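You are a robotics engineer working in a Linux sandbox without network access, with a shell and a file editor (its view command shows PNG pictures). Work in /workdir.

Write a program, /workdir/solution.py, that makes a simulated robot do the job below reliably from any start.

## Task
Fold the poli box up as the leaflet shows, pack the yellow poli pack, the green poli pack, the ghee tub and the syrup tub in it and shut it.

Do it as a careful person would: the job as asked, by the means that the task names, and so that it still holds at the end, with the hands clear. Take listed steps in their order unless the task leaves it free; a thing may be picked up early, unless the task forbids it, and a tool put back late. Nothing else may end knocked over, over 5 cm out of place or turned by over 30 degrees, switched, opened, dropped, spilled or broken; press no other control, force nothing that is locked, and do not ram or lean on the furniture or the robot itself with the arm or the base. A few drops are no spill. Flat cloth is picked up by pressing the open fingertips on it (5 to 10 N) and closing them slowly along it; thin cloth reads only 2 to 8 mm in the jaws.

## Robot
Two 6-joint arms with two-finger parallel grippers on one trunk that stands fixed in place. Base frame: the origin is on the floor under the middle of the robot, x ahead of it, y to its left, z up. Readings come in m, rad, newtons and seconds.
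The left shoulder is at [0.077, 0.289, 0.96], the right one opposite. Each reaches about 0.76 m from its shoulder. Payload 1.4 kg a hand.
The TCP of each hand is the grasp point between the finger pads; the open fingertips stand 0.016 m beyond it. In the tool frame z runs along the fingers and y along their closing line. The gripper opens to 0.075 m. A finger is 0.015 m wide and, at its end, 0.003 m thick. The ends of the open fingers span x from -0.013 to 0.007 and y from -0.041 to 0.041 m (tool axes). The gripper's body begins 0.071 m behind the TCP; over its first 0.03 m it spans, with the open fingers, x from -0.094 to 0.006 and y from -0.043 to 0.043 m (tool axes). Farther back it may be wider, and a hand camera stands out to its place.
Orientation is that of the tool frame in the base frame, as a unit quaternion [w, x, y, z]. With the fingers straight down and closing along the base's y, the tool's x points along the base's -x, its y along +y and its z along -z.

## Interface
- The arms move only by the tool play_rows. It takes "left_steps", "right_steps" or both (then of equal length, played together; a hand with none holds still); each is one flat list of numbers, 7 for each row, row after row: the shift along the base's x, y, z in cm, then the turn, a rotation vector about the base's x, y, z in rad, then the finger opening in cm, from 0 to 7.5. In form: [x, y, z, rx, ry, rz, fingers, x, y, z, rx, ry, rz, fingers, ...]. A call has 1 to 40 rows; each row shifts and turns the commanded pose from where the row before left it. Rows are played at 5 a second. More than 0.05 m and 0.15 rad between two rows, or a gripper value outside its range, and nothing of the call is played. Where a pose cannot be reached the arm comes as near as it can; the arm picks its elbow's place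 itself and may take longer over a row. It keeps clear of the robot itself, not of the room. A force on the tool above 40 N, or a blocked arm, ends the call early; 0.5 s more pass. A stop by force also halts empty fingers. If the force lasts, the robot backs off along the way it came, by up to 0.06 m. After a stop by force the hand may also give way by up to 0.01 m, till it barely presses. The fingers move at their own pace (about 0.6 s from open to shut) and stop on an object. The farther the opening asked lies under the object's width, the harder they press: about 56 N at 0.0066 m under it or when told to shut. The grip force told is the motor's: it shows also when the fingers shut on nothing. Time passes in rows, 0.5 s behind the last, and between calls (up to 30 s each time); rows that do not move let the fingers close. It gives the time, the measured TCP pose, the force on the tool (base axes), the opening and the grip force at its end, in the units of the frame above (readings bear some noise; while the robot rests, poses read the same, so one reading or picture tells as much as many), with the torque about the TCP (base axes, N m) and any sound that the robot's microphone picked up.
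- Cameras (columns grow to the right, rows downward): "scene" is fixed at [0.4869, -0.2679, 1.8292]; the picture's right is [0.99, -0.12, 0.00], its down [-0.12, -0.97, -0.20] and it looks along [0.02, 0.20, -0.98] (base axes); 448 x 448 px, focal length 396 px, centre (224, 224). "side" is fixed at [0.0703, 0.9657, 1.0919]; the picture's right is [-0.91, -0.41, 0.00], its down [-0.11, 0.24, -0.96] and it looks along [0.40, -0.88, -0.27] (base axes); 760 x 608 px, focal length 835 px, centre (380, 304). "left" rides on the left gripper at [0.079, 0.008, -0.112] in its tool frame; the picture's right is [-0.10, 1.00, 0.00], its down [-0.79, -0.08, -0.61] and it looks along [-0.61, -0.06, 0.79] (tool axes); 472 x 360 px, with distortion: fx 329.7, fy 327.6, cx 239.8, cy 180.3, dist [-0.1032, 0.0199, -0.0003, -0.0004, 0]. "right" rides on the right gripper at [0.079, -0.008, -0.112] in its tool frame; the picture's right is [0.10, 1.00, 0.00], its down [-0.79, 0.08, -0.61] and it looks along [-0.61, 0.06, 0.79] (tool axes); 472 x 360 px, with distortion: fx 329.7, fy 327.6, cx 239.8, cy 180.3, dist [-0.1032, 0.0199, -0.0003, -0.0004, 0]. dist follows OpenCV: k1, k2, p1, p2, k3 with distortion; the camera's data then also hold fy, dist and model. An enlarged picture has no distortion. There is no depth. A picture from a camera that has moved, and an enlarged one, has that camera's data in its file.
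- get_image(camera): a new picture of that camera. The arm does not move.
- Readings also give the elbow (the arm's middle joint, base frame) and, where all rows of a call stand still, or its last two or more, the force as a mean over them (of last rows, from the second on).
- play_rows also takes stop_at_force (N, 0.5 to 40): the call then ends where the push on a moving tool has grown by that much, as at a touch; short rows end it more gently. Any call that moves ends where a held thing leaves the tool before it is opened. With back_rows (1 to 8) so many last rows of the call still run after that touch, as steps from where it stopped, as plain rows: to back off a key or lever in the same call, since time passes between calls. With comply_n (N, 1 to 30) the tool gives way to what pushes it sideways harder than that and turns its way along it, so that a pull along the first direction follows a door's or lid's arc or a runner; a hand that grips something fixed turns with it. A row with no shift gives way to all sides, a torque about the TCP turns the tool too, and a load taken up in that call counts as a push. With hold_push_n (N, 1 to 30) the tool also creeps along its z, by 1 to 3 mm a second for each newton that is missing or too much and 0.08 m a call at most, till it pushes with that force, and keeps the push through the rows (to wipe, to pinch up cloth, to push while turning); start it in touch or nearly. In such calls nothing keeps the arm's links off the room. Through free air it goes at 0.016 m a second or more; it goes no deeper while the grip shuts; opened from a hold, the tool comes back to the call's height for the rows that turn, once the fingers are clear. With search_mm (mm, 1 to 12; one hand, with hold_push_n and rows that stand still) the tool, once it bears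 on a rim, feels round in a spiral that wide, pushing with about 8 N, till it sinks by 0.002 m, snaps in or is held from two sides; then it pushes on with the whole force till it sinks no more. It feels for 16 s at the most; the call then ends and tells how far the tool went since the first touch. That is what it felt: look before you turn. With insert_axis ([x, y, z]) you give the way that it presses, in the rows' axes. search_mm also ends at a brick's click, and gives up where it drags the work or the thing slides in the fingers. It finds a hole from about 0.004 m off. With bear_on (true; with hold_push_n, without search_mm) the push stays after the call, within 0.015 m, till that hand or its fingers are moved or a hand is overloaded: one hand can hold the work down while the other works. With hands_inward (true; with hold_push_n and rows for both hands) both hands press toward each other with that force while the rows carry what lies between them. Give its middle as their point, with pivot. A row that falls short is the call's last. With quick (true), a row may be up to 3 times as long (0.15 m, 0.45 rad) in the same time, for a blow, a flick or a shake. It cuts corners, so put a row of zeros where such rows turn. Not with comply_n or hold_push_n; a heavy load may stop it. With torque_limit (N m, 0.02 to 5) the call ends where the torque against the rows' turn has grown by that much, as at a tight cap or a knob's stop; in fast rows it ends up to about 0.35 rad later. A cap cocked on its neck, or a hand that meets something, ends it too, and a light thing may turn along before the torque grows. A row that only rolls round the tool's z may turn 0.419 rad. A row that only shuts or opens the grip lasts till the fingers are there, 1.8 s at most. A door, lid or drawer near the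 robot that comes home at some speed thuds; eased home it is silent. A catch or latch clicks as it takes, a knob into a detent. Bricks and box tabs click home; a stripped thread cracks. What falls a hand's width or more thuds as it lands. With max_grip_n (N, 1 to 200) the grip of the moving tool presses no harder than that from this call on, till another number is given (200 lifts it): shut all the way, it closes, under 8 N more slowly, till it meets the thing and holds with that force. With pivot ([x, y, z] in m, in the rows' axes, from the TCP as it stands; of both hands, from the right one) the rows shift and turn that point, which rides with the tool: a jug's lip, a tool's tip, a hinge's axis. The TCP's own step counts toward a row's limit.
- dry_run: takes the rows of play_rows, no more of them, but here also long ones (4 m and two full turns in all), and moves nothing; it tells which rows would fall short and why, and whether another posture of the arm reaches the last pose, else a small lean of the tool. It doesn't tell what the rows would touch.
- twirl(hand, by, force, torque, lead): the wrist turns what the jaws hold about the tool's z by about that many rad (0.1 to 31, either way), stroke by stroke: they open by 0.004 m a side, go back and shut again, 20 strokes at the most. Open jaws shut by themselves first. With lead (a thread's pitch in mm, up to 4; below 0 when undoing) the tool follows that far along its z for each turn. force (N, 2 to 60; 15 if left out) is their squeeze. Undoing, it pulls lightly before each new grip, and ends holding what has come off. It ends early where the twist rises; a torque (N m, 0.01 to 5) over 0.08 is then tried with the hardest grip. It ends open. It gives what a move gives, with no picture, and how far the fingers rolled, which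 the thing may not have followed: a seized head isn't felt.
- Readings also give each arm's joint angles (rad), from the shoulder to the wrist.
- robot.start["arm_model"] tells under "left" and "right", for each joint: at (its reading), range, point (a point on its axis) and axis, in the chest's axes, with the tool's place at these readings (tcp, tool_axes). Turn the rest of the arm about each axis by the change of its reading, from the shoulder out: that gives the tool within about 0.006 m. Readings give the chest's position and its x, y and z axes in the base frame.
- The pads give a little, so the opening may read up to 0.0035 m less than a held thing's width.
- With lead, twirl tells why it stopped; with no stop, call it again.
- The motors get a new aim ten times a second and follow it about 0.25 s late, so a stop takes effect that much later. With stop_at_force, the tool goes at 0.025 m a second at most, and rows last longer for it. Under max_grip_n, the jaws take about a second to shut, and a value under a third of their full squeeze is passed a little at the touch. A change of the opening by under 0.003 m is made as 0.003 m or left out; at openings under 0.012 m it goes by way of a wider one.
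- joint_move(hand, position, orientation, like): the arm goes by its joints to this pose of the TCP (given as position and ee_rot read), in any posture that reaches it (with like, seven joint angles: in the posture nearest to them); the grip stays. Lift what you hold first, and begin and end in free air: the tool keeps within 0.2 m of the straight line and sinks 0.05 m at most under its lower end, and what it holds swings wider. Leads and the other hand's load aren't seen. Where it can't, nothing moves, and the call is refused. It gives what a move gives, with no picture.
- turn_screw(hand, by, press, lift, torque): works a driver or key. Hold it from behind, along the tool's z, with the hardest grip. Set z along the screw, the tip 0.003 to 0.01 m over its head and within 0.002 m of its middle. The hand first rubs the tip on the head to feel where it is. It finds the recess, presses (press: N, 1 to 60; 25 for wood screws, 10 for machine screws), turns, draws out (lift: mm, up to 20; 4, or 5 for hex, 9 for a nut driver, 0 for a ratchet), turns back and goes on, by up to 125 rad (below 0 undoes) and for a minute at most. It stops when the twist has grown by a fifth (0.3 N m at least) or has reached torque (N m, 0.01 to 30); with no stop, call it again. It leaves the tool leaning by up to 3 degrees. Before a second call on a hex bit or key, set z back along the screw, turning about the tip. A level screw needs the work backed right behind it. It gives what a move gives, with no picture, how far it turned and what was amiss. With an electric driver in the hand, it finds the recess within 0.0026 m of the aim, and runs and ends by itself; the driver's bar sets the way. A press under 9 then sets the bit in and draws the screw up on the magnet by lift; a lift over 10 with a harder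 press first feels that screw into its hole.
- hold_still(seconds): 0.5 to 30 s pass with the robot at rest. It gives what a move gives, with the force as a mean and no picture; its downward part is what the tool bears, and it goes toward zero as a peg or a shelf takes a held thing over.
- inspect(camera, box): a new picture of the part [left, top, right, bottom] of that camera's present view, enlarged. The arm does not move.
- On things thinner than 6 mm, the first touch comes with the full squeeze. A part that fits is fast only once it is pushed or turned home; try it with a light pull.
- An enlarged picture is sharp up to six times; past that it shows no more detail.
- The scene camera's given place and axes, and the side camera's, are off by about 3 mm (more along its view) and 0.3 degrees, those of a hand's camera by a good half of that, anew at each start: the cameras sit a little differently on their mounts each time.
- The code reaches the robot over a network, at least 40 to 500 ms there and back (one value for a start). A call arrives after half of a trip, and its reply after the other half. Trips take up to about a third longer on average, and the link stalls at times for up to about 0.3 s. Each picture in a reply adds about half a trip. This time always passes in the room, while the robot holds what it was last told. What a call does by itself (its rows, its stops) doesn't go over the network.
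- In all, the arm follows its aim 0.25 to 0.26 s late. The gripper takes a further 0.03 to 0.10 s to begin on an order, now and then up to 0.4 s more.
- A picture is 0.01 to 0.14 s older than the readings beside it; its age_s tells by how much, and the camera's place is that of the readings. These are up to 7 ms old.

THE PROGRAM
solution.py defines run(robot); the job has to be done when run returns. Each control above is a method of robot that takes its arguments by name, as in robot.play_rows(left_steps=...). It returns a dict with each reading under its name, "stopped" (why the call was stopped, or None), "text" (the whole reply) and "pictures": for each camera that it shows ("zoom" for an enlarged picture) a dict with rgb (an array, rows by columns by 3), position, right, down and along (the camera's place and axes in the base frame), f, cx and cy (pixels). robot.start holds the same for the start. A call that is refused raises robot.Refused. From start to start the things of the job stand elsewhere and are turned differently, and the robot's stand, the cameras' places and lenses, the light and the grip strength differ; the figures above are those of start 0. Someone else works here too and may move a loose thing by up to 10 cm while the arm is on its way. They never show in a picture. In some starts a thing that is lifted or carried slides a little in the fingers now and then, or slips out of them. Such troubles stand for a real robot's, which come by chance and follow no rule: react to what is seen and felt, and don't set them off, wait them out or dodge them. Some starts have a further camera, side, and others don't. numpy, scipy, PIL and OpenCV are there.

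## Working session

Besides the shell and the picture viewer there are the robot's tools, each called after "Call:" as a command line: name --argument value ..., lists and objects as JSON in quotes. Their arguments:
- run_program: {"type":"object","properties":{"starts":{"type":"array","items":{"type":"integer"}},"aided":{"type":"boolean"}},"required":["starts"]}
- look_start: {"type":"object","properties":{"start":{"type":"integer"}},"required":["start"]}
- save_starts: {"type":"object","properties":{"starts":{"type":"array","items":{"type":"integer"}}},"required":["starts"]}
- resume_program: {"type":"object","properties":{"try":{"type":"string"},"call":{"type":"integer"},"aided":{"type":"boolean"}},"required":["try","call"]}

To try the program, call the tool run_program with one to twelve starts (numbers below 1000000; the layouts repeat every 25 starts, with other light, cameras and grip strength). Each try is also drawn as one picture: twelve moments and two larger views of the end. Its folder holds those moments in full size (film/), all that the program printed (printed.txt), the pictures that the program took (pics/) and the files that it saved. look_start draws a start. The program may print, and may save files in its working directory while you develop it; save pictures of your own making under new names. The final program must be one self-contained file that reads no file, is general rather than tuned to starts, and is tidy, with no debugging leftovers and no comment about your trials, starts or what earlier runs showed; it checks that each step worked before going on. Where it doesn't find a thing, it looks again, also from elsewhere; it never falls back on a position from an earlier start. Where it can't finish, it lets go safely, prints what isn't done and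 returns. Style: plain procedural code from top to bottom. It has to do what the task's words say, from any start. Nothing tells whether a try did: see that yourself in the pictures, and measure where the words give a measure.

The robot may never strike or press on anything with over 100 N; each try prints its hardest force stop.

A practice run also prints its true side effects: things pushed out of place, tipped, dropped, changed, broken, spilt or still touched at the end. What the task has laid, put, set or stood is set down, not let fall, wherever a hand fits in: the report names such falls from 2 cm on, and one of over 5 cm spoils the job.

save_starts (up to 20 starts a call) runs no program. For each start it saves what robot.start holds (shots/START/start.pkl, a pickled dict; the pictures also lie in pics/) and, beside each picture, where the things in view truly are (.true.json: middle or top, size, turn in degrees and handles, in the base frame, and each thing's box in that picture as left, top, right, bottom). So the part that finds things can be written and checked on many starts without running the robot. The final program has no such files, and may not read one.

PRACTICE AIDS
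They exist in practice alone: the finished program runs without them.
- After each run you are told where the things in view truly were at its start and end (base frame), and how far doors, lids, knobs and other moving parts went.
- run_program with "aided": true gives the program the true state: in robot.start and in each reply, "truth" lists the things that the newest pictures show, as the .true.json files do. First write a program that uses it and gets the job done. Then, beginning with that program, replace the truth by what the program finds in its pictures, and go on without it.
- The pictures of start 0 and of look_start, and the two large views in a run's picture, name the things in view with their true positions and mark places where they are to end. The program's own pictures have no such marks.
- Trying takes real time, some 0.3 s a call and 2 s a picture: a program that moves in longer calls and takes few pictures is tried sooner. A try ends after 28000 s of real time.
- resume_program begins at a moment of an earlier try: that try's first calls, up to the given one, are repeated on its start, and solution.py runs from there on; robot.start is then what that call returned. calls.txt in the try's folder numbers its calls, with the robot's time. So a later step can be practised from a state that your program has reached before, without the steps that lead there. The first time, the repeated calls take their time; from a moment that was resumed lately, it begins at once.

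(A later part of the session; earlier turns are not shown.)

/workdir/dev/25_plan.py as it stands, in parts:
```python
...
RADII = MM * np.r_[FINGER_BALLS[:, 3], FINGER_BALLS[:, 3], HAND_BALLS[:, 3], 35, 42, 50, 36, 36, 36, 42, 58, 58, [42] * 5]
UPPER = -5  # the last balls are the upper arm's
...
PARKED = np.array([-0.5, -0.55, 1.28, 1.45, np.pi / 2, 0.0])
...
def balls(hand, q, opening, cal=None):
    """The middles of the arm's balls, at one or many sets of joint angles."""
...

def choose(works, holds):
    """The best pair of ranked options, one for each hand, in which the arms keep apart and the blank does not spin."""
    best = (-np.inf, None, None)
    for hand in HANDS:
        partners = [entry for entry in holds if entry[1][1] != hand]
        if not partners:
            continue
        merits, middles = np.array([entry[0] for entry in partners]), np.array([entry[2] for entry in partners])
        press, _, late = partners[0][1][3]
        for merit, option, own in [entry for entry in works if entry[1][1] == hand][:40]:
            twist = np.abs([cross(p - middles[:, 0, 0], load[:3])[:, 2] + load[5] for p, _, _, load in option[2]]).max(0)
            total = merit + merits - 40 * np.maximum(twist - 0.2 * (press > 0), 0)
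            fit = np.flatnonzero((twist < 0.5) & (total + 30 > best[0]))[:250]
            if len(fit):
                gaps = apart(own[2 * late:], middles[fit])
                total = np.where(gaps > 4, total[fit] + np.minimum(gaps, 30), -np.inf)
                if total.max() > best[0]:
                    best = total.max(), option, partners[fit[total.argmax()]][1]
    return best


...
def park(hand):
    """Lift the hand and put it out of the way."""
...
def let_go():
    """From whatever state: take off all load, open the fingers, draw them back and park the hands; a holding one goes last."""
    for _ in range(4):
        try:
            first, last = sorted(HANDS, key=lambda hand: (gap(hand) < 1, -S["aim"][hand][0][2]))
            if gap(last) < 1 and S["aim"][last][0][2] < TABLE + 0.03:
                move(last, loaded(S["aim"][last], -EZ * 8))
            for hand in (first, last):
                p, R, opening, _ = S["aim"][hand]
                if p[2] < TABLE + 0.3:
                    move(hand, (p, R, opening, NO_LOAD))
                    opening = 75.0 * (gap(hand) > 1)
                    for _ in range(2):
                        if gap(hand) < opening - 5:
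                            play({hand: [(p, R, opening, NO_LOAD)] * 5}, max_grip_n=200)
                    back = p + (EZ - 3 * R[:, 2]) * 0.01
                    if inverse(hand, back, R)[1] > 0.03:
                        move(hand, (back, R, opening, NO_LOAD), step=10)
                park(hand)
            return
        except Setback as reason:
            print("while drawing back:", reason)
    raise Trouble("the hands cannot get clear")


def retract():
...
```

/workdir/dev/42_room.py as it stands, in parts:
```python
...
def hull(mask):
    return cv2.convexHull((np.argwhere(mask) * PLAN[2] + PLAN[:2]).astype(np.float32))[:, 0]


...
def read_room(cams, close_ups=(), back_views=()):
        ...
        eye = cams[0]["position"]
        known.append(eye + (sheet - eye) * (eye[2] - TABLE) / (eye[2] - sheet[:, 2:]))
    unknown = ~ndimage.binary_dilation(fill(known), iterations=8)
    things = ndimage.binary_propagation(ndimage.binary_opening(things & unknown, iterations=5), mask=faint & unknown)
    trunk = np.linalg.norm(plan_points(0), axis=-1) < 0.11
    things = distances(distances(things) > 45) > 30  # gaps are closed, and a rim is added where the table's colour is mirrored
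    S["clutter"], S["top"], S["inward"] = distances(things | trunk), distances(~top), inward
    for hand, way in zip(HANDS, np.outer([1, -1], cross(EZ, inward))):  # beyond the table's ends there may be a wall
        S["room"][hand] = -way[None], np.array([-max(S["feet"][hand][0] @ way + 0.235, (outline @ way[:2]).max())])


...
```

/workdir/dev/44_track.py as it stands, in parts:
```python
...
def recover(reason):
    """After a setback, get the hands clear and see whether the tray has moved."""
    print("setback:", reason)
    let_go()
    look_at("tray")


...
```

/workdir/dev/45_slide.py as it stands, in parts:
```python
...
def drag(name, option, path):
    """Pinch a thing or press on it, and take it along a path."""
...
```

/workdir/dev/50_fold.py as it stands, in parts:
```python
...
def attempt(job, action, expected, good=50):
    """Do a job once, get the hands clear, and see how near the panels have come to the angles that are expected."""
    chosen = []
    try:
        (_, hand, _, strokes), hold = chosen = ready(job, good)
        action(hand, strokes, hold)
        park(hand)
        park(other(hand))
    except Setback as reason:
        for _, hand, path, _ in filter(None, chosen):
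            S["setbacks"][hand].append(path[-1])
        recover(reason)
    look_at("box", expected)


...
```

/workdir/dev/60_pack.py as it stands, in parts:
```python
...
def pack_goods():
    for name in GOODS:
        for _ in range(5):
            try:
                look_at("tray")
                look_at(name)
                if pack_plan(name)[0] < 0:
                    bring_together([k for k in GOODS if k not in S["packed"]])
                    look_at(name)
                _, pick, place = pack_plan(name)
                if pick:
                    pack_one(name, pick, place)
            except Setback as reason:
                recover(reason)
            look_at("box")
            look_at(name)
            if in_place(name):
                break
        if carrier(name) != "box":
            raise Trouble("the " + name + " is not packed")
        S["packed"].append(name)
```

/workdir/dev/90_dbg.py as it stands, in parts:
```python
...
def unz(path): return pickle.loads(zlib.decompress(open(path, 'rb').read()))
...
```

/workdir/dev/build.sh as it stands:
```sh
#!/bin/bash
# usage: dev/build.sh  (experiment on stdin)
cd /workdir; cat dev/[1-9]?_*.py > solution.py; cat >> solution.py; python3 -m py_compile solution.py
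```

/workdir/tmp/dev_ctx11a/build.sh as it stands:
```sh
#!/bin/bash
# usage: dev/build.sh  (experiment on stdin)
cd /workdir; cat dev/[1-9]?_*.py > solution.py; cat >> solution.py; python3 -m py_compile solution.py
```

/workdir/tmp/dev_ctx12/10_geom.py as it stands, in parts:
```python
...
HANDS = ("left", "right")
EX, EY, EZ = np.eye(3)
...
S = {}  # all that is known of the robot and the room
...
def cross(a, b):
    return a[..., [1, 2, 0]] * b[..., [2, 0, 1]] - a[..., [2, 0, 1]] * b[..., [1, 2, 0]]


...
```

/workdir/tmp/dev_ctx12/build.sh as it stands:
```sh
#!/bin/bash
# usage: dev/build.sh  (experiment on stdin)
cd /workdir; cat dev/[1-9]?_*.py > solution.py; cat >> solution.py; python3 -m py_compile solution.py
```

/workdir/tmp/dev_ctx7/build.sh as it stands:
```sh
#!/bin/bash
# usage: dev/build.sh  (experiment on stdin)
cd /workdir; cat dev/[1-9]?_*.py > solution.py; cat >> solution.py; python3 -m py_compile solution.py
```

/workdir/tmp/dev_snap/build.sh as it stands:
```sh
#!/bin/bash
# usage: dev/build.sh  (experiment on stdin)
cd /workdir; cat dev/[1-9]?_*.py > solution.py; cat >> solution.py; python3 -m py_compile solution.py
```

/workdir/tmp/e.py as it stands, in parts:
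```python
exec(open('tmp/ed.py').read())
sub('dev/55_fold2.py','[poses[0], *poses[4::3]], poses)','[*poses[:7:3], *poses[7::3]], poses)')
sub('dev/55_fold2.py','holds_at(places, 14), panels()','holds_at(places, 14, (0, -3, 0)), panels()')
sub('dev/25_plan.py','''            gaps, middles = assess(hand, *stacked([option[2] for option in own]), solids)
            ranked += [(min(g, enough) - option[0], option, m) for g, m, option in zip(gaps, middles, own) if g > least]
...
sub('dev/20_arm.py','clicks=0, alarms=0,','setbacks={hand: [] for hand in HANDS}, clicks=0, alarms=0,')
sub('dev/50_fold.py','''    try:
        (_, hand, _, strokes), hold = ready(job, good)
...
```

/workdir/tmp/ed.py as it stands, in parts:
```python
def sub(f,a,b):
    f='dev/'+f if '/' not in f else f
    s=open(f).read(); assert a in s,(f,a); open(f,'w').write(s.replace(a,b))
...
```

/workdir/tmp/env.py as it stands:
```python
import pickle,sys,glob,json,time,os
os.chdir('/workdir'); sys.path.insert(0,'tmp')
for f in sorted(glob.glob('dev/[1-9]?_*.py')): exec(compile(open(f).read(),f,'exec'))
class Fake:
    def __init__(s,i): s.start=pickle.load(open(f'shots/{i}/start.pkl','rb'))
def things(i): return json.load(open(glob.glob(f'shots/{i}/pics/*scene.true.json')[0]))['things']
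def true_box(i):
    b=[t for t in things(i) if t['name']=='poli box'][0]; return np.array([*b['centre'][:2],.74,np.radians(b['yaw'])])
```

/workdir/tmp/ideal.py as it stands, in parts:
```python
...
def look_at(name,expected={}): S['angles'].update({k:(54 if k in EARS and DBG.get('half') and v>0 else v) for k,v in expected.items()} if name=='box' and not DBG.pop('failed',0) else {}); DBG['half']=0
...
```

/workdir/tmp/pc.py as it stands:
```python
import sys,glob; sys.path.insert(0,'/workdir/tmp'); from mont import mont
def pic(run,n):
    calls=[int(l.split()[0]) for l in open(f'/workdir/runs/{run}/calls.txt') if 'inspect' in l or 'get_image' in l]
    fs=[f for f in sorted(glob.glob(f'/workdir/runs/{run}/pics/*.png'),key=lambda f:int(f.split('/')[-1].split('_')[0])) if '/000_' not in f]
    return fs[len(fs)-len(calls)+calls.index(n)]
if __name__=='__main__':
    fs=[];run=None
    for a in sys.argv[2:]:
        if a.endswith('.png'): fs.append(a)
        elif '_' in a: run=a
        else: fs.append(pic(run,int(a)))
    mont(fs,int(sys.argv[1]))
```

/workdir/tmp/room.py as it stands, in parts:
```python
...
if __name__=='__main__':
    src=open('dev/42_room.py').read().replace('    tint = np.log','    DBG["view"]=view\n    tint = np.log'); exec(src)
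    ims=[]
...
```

```bash
cd /workdir && cat dev/45_slide.py
```

```text
# ---------------------------------------------------------------- sliding the box and the tray

GRID = np.array([0.02, 0.02, 0, np.radians(10)])
WAY = np.array([1, 1, 0, 0.15])  # what a shift and a turn count toward the length of a way


def shape_of(name):
    if name == "box":
        return outline_points(S["angles"], step=30)
    rim = along_outline(footprint(np.zeros(4), TRAY)[:, :2] / MM, 15)[0]
    return np.c_[rim, np.full(len(rim), 40)]


def carried(pose, start, end):
    """Where a pose that keeps its place on a thing is when the thing has been moved."""
    M = rot(EZ * (end[3] - start[3]))
    return end[:3] + M @ (pose[0] - start[:3]), M @ pose[1], pose[2], (pose[3].reshape(2, 3) @ M.T).ravel()


def carried_solids(solids, start, end):
    M = rot(EZ * (end[3] - start[3]))
    return [(A @ M.T, b + A @ (M.T @ end[:3] - start[:3]), *rest) for A, b, *rest in solids]


def shift(name, pose):
    """Take note that the box or the tray has moved, with what lies on it."""
    for k in [k for k in S["goods"] if carrier(k) == name]:
        S["goods"][k] = np.r_[to_world(in_frame(S[name], S["goods"][k][:3]), pose), S["goods"][k][3] + pose[3] - S[name][3]]
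    S[name] = pose


def standing_sides():
    return [name for name in SIDES if S["angles"][name] > 70 and S["angles"]["back wall"] + S["angles"]["lid"] < 120]


def ways(name, floor=None):
    """The poses to which the box or the tray can be slid, the lengths of the ways, and a function that gives a way."""
    turns = 18 if name == "tray" or standing_sides() else 0
    index = np.mgrid[-25:26, -30:31, 0:1, -turns:turns + 1][:, :, :, 0]
    poses, points, floor = S[name] + np.moveaxis(index, 0, -1) * GRID, shape_of(name), floor_room(name) if floor is None else floor
    reach = np.min([np.linalg.norm((poses[:, :, 0, :3] - foot)[..., :2], axis=-1) for foot, _ in S["feet"].values()], 0)
    near = (S["top"][cells(poses[:, :, 0])] > 60) & (reach < max(0.62 if name == "box" else 0.7, reach[25, 30] + 0.02))
    near[25, 30] = True
    room = np.full(poses.shape[:3], -np.inf)
    for k in range(room.shape[2]):
        room[near, k] = elbow_room(name, poses[near, k], points, floor)
    free = room > min(room[25, 30, turns] - 2, 8)
    number = np.pad(np.where(free, np.cumsum(free).reshape(free.shape) - 1, -1), 1, constant_values=-1)
    poses, room, links = poses[free], room[free], []
    for step in np.mgrid[-1:2, -1:2, -1:2].reshape(3, -1).T[:13]:
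        a, b = number.ravel(), np.roll(number, step, (0, 1, 2)).ravel()
        a, b = a[(a >= 0) & (b >= 0)], b[(a >= 0) & (b >= 0)]
        links.append((np.linalg.norm((poses[a] - poses[b]) * WAY, axis=1) * (1 + 40 / np.maximum(room[[a, b]].min(0), 2) ** 1.5), a, b))
    length, a, b = (np.concatenate(column) for column in zip(*links))
    grips, banned = handles(name), np.zeros(len(poses), bool)

    def spanned():
        open_ = ~banned[a] & ~banned[b]
        return dijkstra(sparse.csr_matrix((length[open_], (a[open_], b[open_])), (len(poses),) * 2), False, number[26, 31, turns + 1], True)

    def route(pose):
        """The way to a pose, along all of which a hand can take the thing, or None."""
        for _ in range(6):
            lengths, before = spanned()
            chain = [np.linalg.norm((poses - pose) * WAY, axis=1).argmin()]
            if np.isinf(lengths[chain[0]]):
                break
            while before[chain[-1]] >= 0:
                chain.append(before[chain[-1]])
            path, done = poses[chain[::-1]], 0
            while done < len(path) - 1 and (count := next_leg(grips, path[done:], 4)[1]) > 1:
                done += count - 1
            if done == len(path) - 1:
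                return path
            near = np.linalg.norm((poses - path[done + 1]) * WAY, axis=1)
            banned[near < np.linalg.norm((poses - path[max(0, done - 1)]) * WAY, axis=1).clip(0, 0.05)] = True
        return None

    lengths = spanned()[0]
    kept = np.isfinite(lengths) & ((room > 10) | (lengths == 0))
    return poses[kept], lengths[kept], route


def along(option, start, poses, fixed, riding):
    """An option's clearance when the thing that it works on, and the obstacles that ride with it, are at each of many poses."""
    hand, gaps = option[1], np.full(len(poses), -np.inf)
    p, R, opening, load = (a[0] for a in stacked([option[2]]))
    spins = Rotation.from_rotvec((poses[:, 3:] - start[3]) * EZ).as_matrix()
    p, R = (p - start[:3]) @ spins.swapaxes(1, 2) + poses[:, None, :3], spins[:, None] @ R
    fit = np.flatnonzero(inverse(hand, p, R)[1].min(1) > 0.03)
    for part in np.array_split(fit, len(fit) // 300 + 1) if len(fit) else []:
        loads = (load.reshape(-1, 3) @ spins[part].swapaxes(1, 2)).reshape(len(part), -1, 6)
        clear, middles = assess(hand, p[part], R[part], opening + 0 * loads[..., 0], loads, fixed)
        middles = (middles[:, ::2] - poses[part, None, None, :3]) @ spins[part, None] + start[:3]
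        gaps[part] = np.min([clear] + [distance(middles, solid).min(1) / MM for solid in riding], 0)
    return gaps


def rough_merits(options, start, poses, fixed, riding, enough=20):
    """For each of many poses of a thing, the merit of the best option for one hand."""
    merits = np.full(len(poses), -np.inf)
    for option in sorted(options, key=lambda option: option[0]):
        open_ = np.flatnonzero(merits < 0.7 * enough - option[0])
        if len(open_):
            gaps = along(option, start, poses[open_], fixed, riding)
            merits[open_] = np.maximum(merits[open_], np.where(gaps > 0, np.minimum(gaps, enough) - option[0], -np.inf))
    return merits


def on_thing(thing, point, axes, opening):
    """The pose with the fingertips at a point, given in the frame of a thing."""
    M = rot(EZ * thing[3])
    return thing[:3] + M @ (point - axes[:, 2] * TIP) * MM, M @ axes, float(opening), NO_LOAD


def handles(name):
    """Options to slide a thing, the fixed obstacles and those that ride with it. Its details tell how hard a hand presses."""
    grips = []
    if name == "tray":
        riding = [solid(pose, GOODS[k][0]) for k, pose in S["goods"].items() if carrier(k) == "tray"]
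        rim = [(x * 128, y, 90) for x in (-1, 1) for y in (-70, 0, 70)] + [(x, y * 98, 0) for y in (-1, 1) for x in (-100, -45, 45, 100)]
        for x, y, yaw in rim:
            for flip in (0, 180):
                for tilt, sway in ((-42, 0), (-28, 0), (-14, 0), (0, 0), (20, 0), (0, -12), (0, 12), (-20, -12), (-20, 12)):
                    axes = turn(EZ, yaw + flip) @ turn(EX, sway) @ turn(EY, tilt) @ DOWN
                    grip = on_thing(S["tray"], np.array([x, y, 4 + abs(tilt) / 10]), axes, 28)
                    grips.append((abs(tilt) / 6 + abs(sway) / 2, loaded(grip, -EZ * 3), 0))
        fixed = panels()
    else:
        for side in standing_sides():
            for y in (-55, -20, 20, 55):
                for flip in (-1, 1):
                    grips += [(abs(lean) / 5 + abs(y) / 30, tool((PANELS[side][1][0], y, 28), turn(EX, lean) @ facing(EX, flip), 30), 0)
                              for lean in (-35, -18, 0, 18, 35)]
        closed = S["angles"]["back wall"] + S["angles"]["lid"] > 150
        for x, y in [] if grips else [(x, y) for x in (-45, 0, 45) for y in (-40, 5, 50)]:
            for yaw in range(0, 360, 30):
                grips += [(abs(tilt) / 6 + np.hypot(x, y) / 30, tool((x, y, CARD + 1 + 45 * closed + abs(tilt) / 12),
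                                                                      turn(EZ, yaw) @ turn(EY, tilt) @ DOWN, 70), 10) for tilt in (-36, -18, 0, 18)]
        fixed, riding = [tray_solid()], [] if closed else sweeping([{}], SIDES)
    options = [(cost, hand, [raised(grip, 85), grip], press) for cost, grip, press in grips for hand in HANDS]
    return sorted(options, key=lambda option: option[0]), S[name], fixed, riding


def next_leg(grips, path, least):
    """The best option to take a thing along a path, and for how many of its poses that will do."""
    options, start, fixed, riding = grips
    best = (-np.inf, None, 0)
    moved = [(*option[:2], [carried(pose, start, path[0]) for pose in option[2]], option[3]) for option in options]
    riding = carried_solids(riding, start, path[0])
    for merit, option, _ in rank(moved, fixed + riding, least):
        if 12 * len(path) + min(merit, 15 - option[0]) > best[0]:
            gaps = along(option, path[0], path, fixed, riding)
            count = np.argmin(np.r_[gaps, 0] > least)
            best = max(best, (12 * count + gaps[:count].min(initial=15) - option[0], option, count), key=lambda entry: entry[0])
    return best[1:]


def drag(name, option, path):
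    """Pinch a thing or press on it, and take it along a path."""
    _, hand, (above, grip), press = option
    travel(hand, above, 90, name)
    move(hand, grip, step=8)
    held = grip if press else shut(grip)
    poses = [carried(held, path[0], pose) for pose in path]
    if press:
        push = unit((path[-1] - path[0])[:3]) * (0.35 * press + 0.4 * len(S["packed"]))
        way = [loaded(held, -EZ * press), *[loaded(pose, push - EZ * press) for pose in poses], loaded(poses[-1], -EZ * press), poses[-1]]
    else:
        play({hand: [(*held[:3], grip[3])] * 4})
        if not 0.8 < gap(hand) < 7:
            raise Setback("the pinch missed")
        way = poses
    try:
        move(hand, *way, step=12)
    finally:
        p, R = S["aim"][hand][:2]
        shift(name, path[np.argmin([np.linalg.norm(pose[0] - p) + 0.1 * np.linalg.norm(pose[1] - R) for pose in poses])])
    end = (*poses[-1][:2], grip[2], NO_LOAD)
    play({hand: [end] * 4})
    move(hand, raised(end, 85), step=12)


def slide(name, path):
    """Take the box or the tray along a path, with as few grips as will do; where it ends far off the path, a new one is sought."""
    for _ in range(8):
        if path is not None and np.linalg.norm((S[name] - path[0]) * WAY) > 0.025:
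            path = ways(name)[2](path[-1])
        if path is None:
            raise Setback("there is no way to slide the " + name)
        if len(path) < 2:
            return
        path = np.vstack([S[name], path[1:]])
        option, count = next_leg(handles(name), path, 0)
        if count < 2:
            raise Setback("no hand can take the " + name + " farther")
        drag(name, option, path[:count])
        park(option[1])
        look_at(name)
        path = path[count - 1:]
        if len(path) < 2:
            return


def best_station(job, least, enough):
    """The merit of the best place for a job, if it has more than the least, and the way there."""
    start, (boxes, lengths, route) = S["box"], ways("box")
    works, obstacles, holds, hold_obstacles, *shapes = job + (None, [])[len(job) - 2:]
    kept = (np.round((boxes - start)[:, [0, 1, 3]] / GRID[[0, 1, 3]]).sum(1) % 2 == 0) | (len(boxes) < 1500)
    reach = np.array([np.linalg.norm((boxes[:, :3] - foot)[:, :2], axis=1) for foot, _ in S["feet"].values()])
    kept &= (reach.max(0) < 0.68 if holds else True) & (reach.min(0) < 0.56)
    if shapes:
        kept[kept] = elbow_room("box", boxes[kept], swept(shapes)[::2], None, shapes) > 10
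    boxes, costs, tried = boxes[kept], 18 * lengths[kept], []
    hopes = 50 + rough_merits(works, start, boxes, [tray_solid()], obstacles) - costs - 100 * np.maximum(reach.max(0)[kept] - 0.54, 0) * bool(holds)
    while len(boxes) and len(tried) < 70:
        k, best = hopes.argmax(), max([least] + [entry[0] for entry in tried])
        if hopes[k] <= best + 2 or len(tried) > 8 and best > enough:
            break
        S["box"] = boxes[k]
        moved = [(*option[:2], [carried(pose, start, boxes[k]) for pose in option[2]], None) for option in works]
        merit = plan(moved, carried_solids(obstacles, start, boxes[k]), holds, carried_solids(hold_obstacles, start, boxes[k]), *shapes)[0]
        S["box"] = start
        tried.append((merit - costs[k], k))
        off = np.linalg.norm((boxes - boxes[k]) * WAY, axis=1)
        hopes = np.where(off < 0.03, -np.inf, hopes - np.clip(hopes[k] - tried[-1][0], -10, 35) * 0.7 * np.exp(-(off / 0.09) ** 2))
    for merit, k in sorted(tried, reverse=True)[:6]:
        if merit > least and (path := route(boxes[k])) is not None:
            return merit, path
    return -np.inf, None


def stow_tray():
    """Slide the tray out of the way, to where a hand can still take it. Tells whether it has moved."""
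    trays, lengths, route = ways("tray")
    outlines = placed(shape_of("tray")[::3], trays)[..., :2]
    gains = np.minimum(np.linalg.norm(outlines - [0.42, 0.08], axis=-1).min(1), 0.3) - 0.12 * lengths
    better = np.argsort(-gains)[:600]
    better = better[gains[better] > gains[lengths.argmin()] + 0.02]
    options, start, fixed, riding = handles("tray")
    better = better[rough_merits(options, start, trays[better], fixed, riding) > 8]
    path = best_route(trays[better], gains[better], route)
    if path is not None:
        slide("tray", path)
    return path is not None


def best_route(poses, merits, route):
    """The way to the best of these poses that has one, or None."""
    return next((path for k in spread(poses, merits, 6) if (path := route(poses[k])) is not None), None)


def spread(poses, merits, count):
    """Indices of the best poses that lie well apart."""
    merits, chosen = merits.copy(), []
    while len(chosen) < count and np.isfinite(merits).any():
        chosen.append(merits.argmax())
        merits[np.linalg.norm((poses - poses[chosen[-1]]) * WAY, axis=1) < 0.035] = -np.inf
    return np.array(chosen, int)


def ready(job, good=50):
    """Bring the box to a place where a job can be done, and give the options for the two hands."""
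    for _ in range(4):
        here = job()
        merit, work, hold = plan(*here)
        if merit > good:
            break
        better, path = best_station(here, merit + 2, good)
        if max(better, merit) < good - 12 and stow_tray():
            merit, work, hold = plan(*here)
            better, path = best_station(here, merit + 2, good)
        if path is None:
            break
        slide("box", path)
        good, work = min(good, better - 8), None
    if not work:
        raise Setback("there is no room for it")
    return work, hold
```

```bash
cd /workdir && cat > tmp/walls.py <<'E'
exec(open('/workdir/tmp/env.py').read())
for R in sorted(glob.glob('runs/107_start*')+glob.glob('runs/101_start*')):
    f=sorted(glob.glob(R+'/state_*'),key=lambda f:int(f.split('_')[-1][:-4]))[0]
    S.update(unz(f)[0]); inward=S['inward']; out=hull(S['top']>0)
    s=R[-3:]+' L%d %3.0f'%(int(R[-3:])%25,np.degrees(np.arctan2(inward[1],inward[0])))
    for hand,way in zip(HANDS,np.outer([1,-1],cross(EZ,inward))):
        foot=S['feet'][hand][0]@way; B=balls(hand,PARKED,75.)
        s+=' | %s end %4.0f wall %4.0f park %4.0f'%(hand[0],((out@way[:2]).max()-foot)*1000,(-S['room'][hand][1][0]-foot)*1000,((B@way+RADII)[:UPPER].max()-foot)*1000)
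    print(s)
E
OMP_NUM_THREADS=1 python3 tmp/walls.py
```

```text
Traceback (most recent call last):
  File "/workdir/tmp/walls.py", line 4, in <module>
    S.update(unz(f)[0]); inward=S['inward']; out=hull(S['top']>0)
                                ~^^^^^^^^^^
KeyError: 'inward'
```

```bash
cd /workdir && sed -i "s/inward=S\['inward'\];/a=S['room']['left'][0][0]; inward=cross(EZ,a)[:2];/" tmp/walls.py && OMP_NUM_THREADS=1 python3 tmp/walls.py
```

```text
Traceback (most recent call last):
  File "/workdir/tmp/walls.py", line 6, in <module>
    for hand,way in zip(HANDS,np.outer([1,-1],cross(EZ,inward))):
                                              ~~~~~^^^^^^^^^^^
  File "dev/10_geom.py", line 40, in cross
    return a[..., [1, 2, 0]] * b[..., [2, 0, 1]] - a[..., [2, 0, 1]] * b[..., [1, 2, 0]]
                               ~^^^^^^^^^^^^^^^^
IndexError: index 2 is out of bounds for axis 0 with size 2
```

```bash
cd /workdir && sed -i "s/inward=cross(EZ,a)\[:2\];/inward=cross(EZ,a);/" tmp/walls.py && OMP_NUM_THREADS=1 python3 tmp/walls.py
```

```text
112 L12   0 | l end  427 wall  427 park  136 | r end  239 wall  239 park  138
113 L13  45 | l end  249 wall  249 park   93 | r end  536 wall  536 park  190
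114 L14  46 | l end  319 wall  319 park   94 | r end  544 wall  544 park  193
115 L15  46 | l end  130 wall  235 park   94 | r end  637 wall  637 park  187
116 L16  44 | l end  188 wall  235 park   93 | r end  626 wall  626 park  195
117 L17  44 | l end  231 wall  235 park  100 | r end  736 wall  736 park  195
118 L18   0 | l end  494 wall  494 park  135 | r end  243 wall  242 park  135
119 L19  45 | l end   81 wall  235 park   97 | r end  682 wall  682 park  189
120 L20   0 | l end  382 wall  382 park  140 | r end  200 wall  235 park  138
121 L21  46 | l end  138 wall  235 park  101 | r end  687 wall  687 park  196
122 L22  45 | l end  336 wall  336 park   95 | r end  636 wall  636 park  187
123 L23  46 | l end  165 wall  235 park   97 | r end  583 wall  583 park  187
124 L24  45 | l end  323 wall  323 park   97 | r end  538 wall  538 park  185
125 L0  46 | l end  106 wall  235 park   99 | r end  690 wall  690 park  197
126 L1   0 | l end  499 wall  499 park  133 | r end  287 wall  287 park  131
127 L2  45 | l end  321 wall  321 park   90 | r end  536 wall  536 park  186
128 L3  46 | l end  376 wall  376 park  100 | r end  590 wall  590 park  181
129 L4   0 | l end  442 wall  442 park  136 | r end  191 wall  235 park  136
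130 L5  46 | l end  357 wall  357 park   97 | r end  590 wall  590 park  193
131 L6  45 | l end  239 wall  239 park  103 | r end  629 wall  629 park  187
132 L7  38 | l end  -89 wall  235 park   77 | r end  935 wall  935 park  184
133 L8   0 | l end  277 wall  277 park  137 | r end  500 wall  500 park  136
134 L9  46 | l end  309 wall  309 park   89 | r end  694 wall  694 park  190
135 L10   0 | l end  481 wall  481 park  134 | r end  188 wall  235 park  134
```

```bash
cd /workdir && python3 - <<'E'
exec(open('tmp/ed.py').read())
sub('dev/42_room.py','@ way + 0.235,','@ way + 0.2,')
sub('dev/25_plan.py','''def choose(works, holds):''','''def blame(*options):
    for _, hand, path, _ in filter(None, options):
        S["setbacks"][hand].append(path[-1])


def choose(works, holds):''')
sub('dev/50_fold.py','''        for _, hand, path, _ in filter(None, chosen):
            S["setbacks"][hand].append(path[-1])
''','''        blame(*chosen)
''')
sub('dev/60_pack.py','''        for _ in range(5):
            try:
                look_at("tray")''','''        for _ in range(6):
            pick = place = None
            try:
                look_at("tray")''')
sub('dev/60_pack.py','''            except Setback as reason:
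                recover(reason)
            look_at("box")
            look_at(name)''','''            except Setback as reason:
                blame(pick, place)
                recover(reason)
            look_at("box")
            look_at(name)''')
sub('dev/45_slide.py','''        drag(name, option, path[:count])
        park(option[1])''','''        try:
            drag(name, option, path[:count])
        except Setback:
            blame(option)
            raise
        park(option[1])''')
E
cat tmp/L; tmp/L runs/107_start127/log.txt | grep -v 'hardest press' | sed -n '/== shut/,$p' | cut -c1-220 | head -90
```

```text
#!/bin/bash
# compact log
sed -E "s/'stops so far[^']*'(, )?//" "$1" | sed -E "s/.head pan, tilt: [^]]*\].(, )?//" | grep -v "\[\]$" | grep -v '^@.* done' | grep -v '^[01]\.[0-9][0-9] ' | sed -E 's/ \(the readings are from.*//; s/_\/g\///g; s/ cpu [0-4]$//; s/ +/ /g' | cut -c1-${W:-170}
== shut the box
shut_lid BW=88 L=93 LF=87
 slide box [309, 79, 178] -> [349, 99, 168]
 see box #554 q0.93 d[-9, -1, 1] err[2, -1, 0] 
 ready [340, 97, 169] merit 43 l c5 [0, 142, 180] t12 r36 r c12 [0, 103, 38] t29 r65 cpu 5
 see box #580 q0.85 d[-1, 1, 0] err[1, 0, 0] BW=55 L=49 LF=34
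shut_lid BW=88 L=93 LF=87
 ready [339, 98, 169] merit -inf l c0 [0, 10, 180] t1 r24 r c12 [0, 103, 38] t29 r65
 >> 589 tuck_flap/shut_lid/attempt/_ ['stopped in row 3 (left hand): the held thing left the tool; the commanded pose is now the measured one']
 >> 592 move/shut_lid ['stopped in row 2 (left hand): the held thing left the tool; the commanded pose is now the measured one']
 >> 606 tuck_flap/shut_lid/attempt/_ ['stopped in row 3 (left hand): the held thing left the tool; the commanded pose is now the measured one']
 >> 615 tuck_flap/shut_lid/attempt/_ ['stopped in row 3 (left hand): the force on the tool passed its limit at 40 N
setback: stopped in row 3 (left hand): the force on the tool passed its limit at 40 N
 see tray #625 q1.00 d[1, -1, 0]
 see box #626 q0.51 NO d[0, 0, 0] err[-32, -85, -1] BW=55 L=49 LF=34
 see box #627 WIDE q0.84 d[33, 84, 1] err[1, 0, 0] BW=22 L=67 LF=49
 see box #628 q0.92 d[0, 0, 0] err[1, 0, 0] BW=22 L=67 LF=48
shut_lid BW=88 L=93 LF=87
 slide box [372, 183, 170] -> [372, 143, 170]
 see box #638 q0.94 d[-1, 5, -1] err[2, 0, 0] 
 ready [371, 148, 169] merit 39 l c5 [0, 55, 180] t12 r25 r c3 [0, 103, 38] t26 r43 cpu 6
 >> 648 tuck_flap/shut_lid/attempt/_ ['stopped in row 3 (left hand): the held thing left the tool; the commanded pose is now the measured one']
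 >> 668 tuck_flap/shut_lid/attempt/_ ['stopped in row 3 (left hand): the held thing left the tool; the commanded pose is now the measured one']
 see box #687 q0.45 NO d[0, 0, 0] err[-26, -110, 1] BW=21 L=66 LF=49(55)
 see box #688 WIDE q0.71 d[27, 110, -1] err[1, 0, 0] BW=23 L=70 RLW=85 LF=55(55)
 see box #689 q0.85 d[1, 0, 0] err[1, 0, 1] BW=20 L=74 LF=51(55)
shut_lid BW=88 L=93 LF=87
 ready [398, 258, 169] merit -inf l c0 [0, 45, 173] t7 r6 r c11 [0, 103, 38] t29 r-102
 see box #737 q0.88 d[5, 8, 3] err[1, 0, 0] BW=20 L=78 LF=20(27)
shut_lid BW=88 L=93 LF=87
 slide tray [550, -157, -41] -> [670, -237, -41]
 see tray #747 q1.00 d[2, 0, 0]
 slide box [404, 265, 171] -> [364, 45, 141]
 see box #757 q0.86 d[-3, 7, -1] err[1, 1, 0] 
 ready [361, 52, 141] merit 31 l c10 [0, 39, 170] t21 r7 r c3 [0, 103, 38] t26 r66 cpu 13
 see box #807 q0.60 d[21, 10, -2] err[-20, -20, 0] RS=93 BW=66 L=72 RLW=88 LF=81
 see box #808 q0.66 d[22, 20, 0] err[2, 0, 0] BW=35 L=84 RLW=91 LF=32
shut_lid BW=88 L=93 LF=87
 ready [404, 82, 139] merit -inf l c10 [0, 0, 155] t20 r-7 r c13 [-12, 103, 38] t29 r67 cpu 5
 see box #855 q0.59 d[24, 31, 5] err[-11, -14, 0] BW=53 L=89 LF=77
 see box #856 q0.64 d[12, 15, 0] err[1, 1, 0] BW=36 L=81 RLW=88 LF=31
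Stopped, as the lid does not stay shut - not done: shut the box
 slide box [439, 128, 144] -> None
setback: there is no way to slide the box
 see tray #857 q1.00 d[0, 1, 0]
 see box #858 q0.64 d[0, 0, 0] err[1, 1, 0] 
 slide box [439, 128, 144] -> None
setback: there is no way to slide the box
 see tray #859 q1.00 d[0, 0, 0]
 see box #860 q0.64 d[0, 0, 0] err[1, 1, 0] 
 slide box [439, 128, 144] -> None
setback: there is no way to slide the box
 see tray #861 q0.99 d[0, -1, 0]
 see box #862 q0.64 d[0, 0, 0] err[1, 1, 0] 
 slide box [439, 128, 144] -> None
setback: there is no way to slide the box
 see tray #863 q0.99 d[0, 1, 0]
 see box #864 q0.65 d[0, 0, 0] err[1, 1, 0] 
Not tidied up: the tray is not back in its place
END 864 real 2199 LS=91 RS=90 LFE=90 RFE=90 LBE=89 RBE=91 FW=90 WT=90 IW=90 BW=35 L=81 LLW=94 RLW=89 LF=31
```

```bash
cd /workdir && for r in runs/101_start* runs/107_start*; do echo "$(basename $r) L$(( ${r: -3} % 25 )) $(sed -n '/== shut/,$p' $r/log.txt | grep -E '^(shut_lid|press_down)|  ready|see box' | awk '/^shut_lid/{printf " |S"} /^press_down/{printf " |P"} /ready/{printf " m%s %s%s", $6,$7,$12} /see box/{if(match($0,/BW=[0-9]+(\([0-9]+\))? L=[0-9]+/)) last=substr($0,RSTART,RLENGTH); if(match($0,/LF=[0-9]+/)) printf " [%s %s]", last, substr($0,RSTART,RLENGTH)}' | cut -c1-200)"; done; ls runs/107_start127/; python3 tmp/pc.py 4 107_start127 554 580 2>&1 | tail -3
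```

```text
101_start112 L12  |S m36 rt22 [BW=87 L=96 LF=87]
101_start113 L13  |S m46 rt21 [BW=56 L=50 LF=66] |S m46 rt20 [BW=56 L=50 LF=66] [BW=53 L=48 LF=78] [BW=52 L=50 LF=78] |S [BW=52 L=50 LF=71] m49 rt20 [BW=51 L=50 LF=71] [BW=55 L=49 LF=86] [BW=53 L=50 LF=87] |S m53 rt20
101_start114 L14  |S m51 lt13 [BW=89 L=94 LF=87]
101_start115 L15  |S m49 lt22 [BW=56 L=50 LF=58] |S m48 lt20 [BW=56 L=50 LF=58] [BW=47 L=59 LF=68] [BW=47 L=59 LF=71] |S m48 lt2 [BW=34 L=71 LF=78] |S m-inf lt2 [BW=56 L=44 LF=72] |S m49 lt2 [BW=61 L=40 LF=24] |S m48 
101_start116 L16 
101_start117 L17  |S m37 lt21 [BW=56 L=47 LF=41] |S m47 lt2 [BW=53 L=54 LF=37] |S m52 lt1 [BW=53 L=54 LF=37] [BW=54 L=53 LF=42] [BW=55 L=52 LF=42] |S m-inf lt20 [BW=55 L=52 LF=42] [BW=55 L=51 LF=19] [BW=53 L=54 LF=20]
101_start118 L18  |S m43 lt0 [BW=87 L=94 LF=85]
101_start119 L19  |S m39 rt20 [BW=87 L=96 LF=87]
101_start120 L20 
101_start121 L21 
101_start122 L22  |S m54 lt0 [BW=55 L=50 LF=53] |S m50 lt2 [BW=90 L=87 LF=58]
101_start123 L23  |S m45 lt9 [BW=62 L=41 LF=65] |S m45 lt2 [BW=62 L=41 LF=65] [BW=53 L=52 LF=32] [BW=54 L=51 LF=37] |S [BW=48 L=58 LF=39] |S [BW=48 L=58 LF=62] |S [BW=47 L=58 LF=62] |S [BW=47 L=58 LF=62]
107_start124 L24  |S m-inf lt20 [BW=87 L=96 LF=87]
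107_start125 L0  |S m29 lt15 [BW=87 L=96 LF=87]
107_start126 L1 
107_start127 L2  |S m43 lt12 [BW=55 L=49 LF=34] |S m-inf lt1 [BW=55 L=49 LF=34] [BW=22 L=67 LF=49] [BW=22 L=67 LF=48] |S m39 lt12 [BW=21 L=66 LF=49] [BW=23 L=70 LF=55] [BW=20 L=74 LF=51] |S m-inf lt7 [BW=20 L=78 LF=2
107_start128 L3  |S m42 lt14 [BW=87 L=96 LF=87]
107_start129 L4  |S m48 lt0 [BW=87 L=97 LF=85]
107_start130 L5  |S m38 lt22 [BW=87 L=95 LF=87]
107_start131 L6  |S m34 lt10 [BW=55 L=36 LF=56] |S [BW=55 L=36 LF=52] m33 lt1 [BW=87 L=96 LF=87]
107_start132 L7 
107_start133 L8 
107_start134 L9  |S m33 lt0 [BW=87 L=96 LF=87]
107_start135 L10 
calls.txt
film
film.png
log.txt
m_105_B.pkz
m_113_B.pkz
m_123_B.pkz
m_136_B.pkz
m_144_B.pkz
m_154_B.pkz
m_168_B.pkz
m_169_B.pkz
m_177_B.pkz
m_187_B.pkz
m_200_B.pkz
m_215_B.pkz
m_230_B.pkz
m_240_B.pkz
m_255_B.pkz
m_265_B.pkz
m_280_B.pkz
m_291_B.pkz
m_303_B.pkz
m_313_B.pkz
m_320_B.pkz
m_330_B.pkz
m_341_B.pkz
m_351_B.pkz
m_362_B.pkz
m_377_B.pkz
m_387_B.pkz
m_402_B.pkz
m_416_B.pkz
m_417_T.pkz
m_418_YPP.pkz
m_428_B.pkz
m_438_B.pkz
m_448_T.pkz
m_449_T.pkz
m_452_T.pkz
m_455_T.pkz
m_456_T.pkz
m_457_YPP.pkz
m_459_YPP.pkz
m_468_B.pkz
m_469_YPP.pkz
m_470_T.pkz
m_471_T.pkz
m_474_T.pkz
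m_475_T.pkz
m_476_GPP.pkz
m_478_GPP.pkz
m_487_B.pkz
m_488_GPP.pkz
m_489_T.pkz
m_490_T.pkz
m_493_T.pkz
m_494_T.pkz
m_495_GT.pkz
m_496_GT.pkz
m_498_GT.pkz
m_508_B.pkz
m_509_GT.pkz
m_510_T.pkz
m_511_T.pkz
m_514_T.pkz
m_515_T.pkz
m_516_ST.pkz
m_517_ST.pkz
m_520_ST.pkz
m_521_ST.pkz
m_52_T.pkz
m_531_T.pkz
m_532_ST.pkz
m_534_ST.pkz
m_53_GPP.pkz
m_53_GT.pkz
m_53_ST.pkz
m_53_YPP.pkz
m_543_B.pkz
m_544_ST.pkz
m_554_B.pkz
m_580_B.pkz
m_61_B.pkz
m_625_T.pkz
m_626_B.pkz
m_627_B.pkz
m_628_B.pkz
m_638_B.pkz
m_687_B.pkz
m_688_B.pkz
m_689_B.pkz
m_71_T.pkz
m_737_B.pkz
m_747_T.pkz
m_757_B.pkz
m_807_B.pkz
m_808_B.pkz
m_81_B.pkz
m_82_B.pkz
m_83_B.pkz
m_855_B.pkz
m_856_B.pkz
m_857_T.pkz
m_858_B.pkz
m_859_T.pkz
m_860_B.pkz
m_861_T.pkz
m_862_B.pkz
m_863_T.pkz
m_864_B.pkz
m_95_B.pkz
pics
printed.txt
solution.py
state_113.pkz
state_136.pkz
state_144.pkz
state_169.pkz
state_177.pkz
state_200.pkz
state_215.pkz
state_230.pkz
state_255.pkz
state_280.pkz
state_291.pkz
state_303.pkz
state_320.pkz
state_341.pkz
state_362.pkz
state_377.pkz
state_402.pkz
state_416.pkz
state_53.pkz
state_544.pkz
state_580.pkz
state_61.pkz
state_628.pkz
state_689.pkz
state_737.pkz
state_808.pkz
state_856.pkz
state_95.pkz
```

```bash
cd /workdir && cat tmp/x3.py
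```

```text
@wrap('play')
def _(f, paths, *a, **k):
    f(paths, *a, **k)
    if len(paths) == 2: peek('', *paths)
@wrap('move')
def _(f, hand, *a, **k):
    if len(a) == 8:
        peek('start', hand)
        for i in range(0, 8, 2): f(hand, *a[i:i + 2], **k); peek('draw', hand)
    else: f(hand, *a, **k)
def run(robot):
    sys.stdout = open('log.txt', 'w', buffering=1)
    load(robot, PATH)
    try: attempt(shut_job, shut_lid, {"back wall": 88.0, "lid": 93.0, "lid flap": 87.0}, 44)
    except Exception: traceback.print_exc(file=sys.stdout)
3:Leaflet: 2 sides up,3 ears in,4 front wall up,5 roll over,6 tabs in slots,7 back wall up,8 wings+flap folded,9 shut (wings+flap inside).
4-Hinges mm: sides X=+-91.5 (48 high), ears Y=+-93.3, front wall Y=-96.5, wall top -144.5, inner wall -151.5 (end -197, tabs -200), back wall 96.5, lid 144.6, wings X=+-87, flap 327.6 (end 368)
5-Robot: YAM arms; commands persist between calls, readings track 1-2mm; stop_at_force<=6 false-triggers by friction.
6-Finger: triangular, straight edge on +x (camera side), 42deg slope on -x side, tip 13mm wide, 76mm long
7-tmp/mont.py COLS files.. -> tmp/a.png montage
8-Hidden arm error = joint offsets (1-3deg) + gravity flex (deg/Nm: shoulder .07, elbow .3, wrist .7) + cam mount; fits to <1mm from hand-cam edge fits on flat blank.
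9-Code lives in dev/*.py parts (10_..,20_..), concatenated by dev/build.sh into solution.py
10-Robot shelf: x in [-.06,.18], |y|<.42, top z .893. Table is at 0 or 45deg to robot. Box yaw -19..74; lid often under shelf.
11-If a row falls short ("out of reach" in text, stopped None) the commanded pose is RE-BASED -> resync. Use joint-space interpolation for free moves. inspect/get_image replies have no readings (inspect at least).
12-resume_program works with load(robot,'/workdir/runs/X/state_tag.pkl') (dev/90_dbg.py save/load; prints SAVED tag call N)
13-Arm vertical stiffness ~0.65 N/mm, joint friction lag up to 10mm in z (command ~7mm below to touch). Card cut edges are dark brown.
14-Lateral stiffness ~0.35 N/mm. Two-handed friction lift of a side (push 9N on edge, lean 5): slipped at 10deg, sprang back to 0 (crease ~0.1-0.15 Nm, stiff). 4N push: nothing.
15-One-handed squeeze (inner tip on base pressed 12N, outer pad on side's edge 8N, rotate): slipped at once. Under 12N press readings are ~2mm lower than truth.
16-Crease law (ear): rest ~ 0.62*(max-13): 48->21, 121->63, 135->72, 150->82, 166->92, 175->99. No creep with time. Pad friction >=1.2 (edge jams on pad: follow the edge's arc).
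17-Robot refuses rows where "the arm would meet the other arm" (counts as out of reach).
--
```

```bash
cd /workdir && (echo "PATH='/workdir/runs/107_start127/state_544.pkz'"; cat tmp/x3.py) | dev/build.sh && cat tmp/P && python3 -c "import ast;ast.parse(open('solution.py').read())"
```

```text
#!/bin/bash
grep -v 'hardest press\|work lag' $1 | sed 's/ [LR][FB]E=[0-9]*//g; s/ \(WT\|IW\|FW\|LS\|RS\|LLW\|RLW\)=[0-9]*//g; s/gap [0-9.]* f [0-9]* //g; s/  */ /g' | cut -c1-200
```

Call:
resume_program --try "107_start127" --call 544 --aided true

```text
start 127: the program ran to its end; ended at 2040 s after 71 calls; force stops 0; side effects: poli tray was pushed out of place; picture: runs/110_start127/film.png
truly, at the start (base frame, m): poli box middle [0.31, 0.237, 0.741], turned 46.0 degrees; poli pack middle [0.545, 0.028, 0.757], turned -34.0 degrees; poli box inside top [0.309, 0.238, 0.743], turned 46.0 degrees; poli pack middle [0.5, -0.038, 0.757], turned -34.0 degrees; ghee tub middle [0.415, -0.083, 0.759], turned -34.0 degrees; syrup tub middle [0.49, -0.134, 0.759], turned -34.0 degrees; poli box front wall middle [0.398, 0.153, 0.741], turned to -0.0 degrees (shut 90.0, open 0.0); poli box wall top middle [0.417, 0.134, 0.741], turned to -0.0 degrees (shut 90.0, open 0.0); poli box left side middle [0.23, 0.154, 0.741], turned to 0.0 degrees (shut 90.0, open 0.0); poli box inner wall middle [0.437, 0.116, 0.741], turned to 0.0 degrees (shut 90.0, open 0.0); poli box right side middle [0.391, 0.321, 0.741], turned to 0.0 degrees (shut 90.0, open 0.0); poli box left front ear middle [0.319, 0.069, 0.741], turned to -0.0 degrees (shut 90.0, open 0.0); poli box right front ear middle [0.479, 0.236, 0.741], turned to -0.0 degrees (shut 90.0, open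 0.0); poli box back wall middle [0.223, 0.321, 0.741], turned to -0.0 degrees (shut 90.0, open 0.0); poli box right back ear middle [0.304, 0.404, 0.741], turned to 0.0 degrees (shut 90.0, open 0.0); box leaflet middle [0.572, 0.423, 0.873], turned -45.0 degrees
truly, at the end (base frame, m): poli box middle [0.338, 0.101, 0.741], turned 169.0 degrees; poli pack middle [0.281, 0.101, 0.756], turned -101.0 degrees; poli box inside top [0.337, 0.099, 0.743], turned 169.0 degrees; poli pack middle [0.338, 0.102, 0.756], turned -101.0 degrees; ghee tub middle [0.391, 0.12, 0.758], turned 142.0 degrees; syrup tub middle [0.375, 0.048, 0.758], turned 141.0 degrees
truly, parts that move: poli box front wall turns from 90 (shut) to 0 (open) degrees: -0 at the start, -3.1 to 90.6 on the way, 89.4 at the end; poli box wall top turns from 90 (shut) to 0 (open) degrees: -0 at the start, -0.1 to 90.9 on the way, 90.4 at the end; poli box left side turns from 90 (shut) to 0 (open) degrees: 0 at the start, 0 to 151.7 on the way, 89.6 at the end; poli box inner wall turns from 90 (shut) to 0 (open) degrees: 0 at the start, 0 to 109.4 on the way, 88.9 at the end; poli box right side turns from 90 (shut) to 0 (open) degrees: 0 at the start, 0 to 159.5 on the way, 89.6 at the end; poli box left front ear turns from 90 (shut) to 0 (open) degrees: -0 at the start, -43.6 to 157.7 on the way, 89.6 at the end; poli box right front ear turns from 90 (shut) to 0 (open) degrees: -0 at the start, -74.4 to 157.8 on the way, 89.6 at the end; poli box back wall turns from 90 (shut) to 0 (open) degrees: -0 at the start, -2.3 to 90.5 on the way, 87.5 at the end
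```

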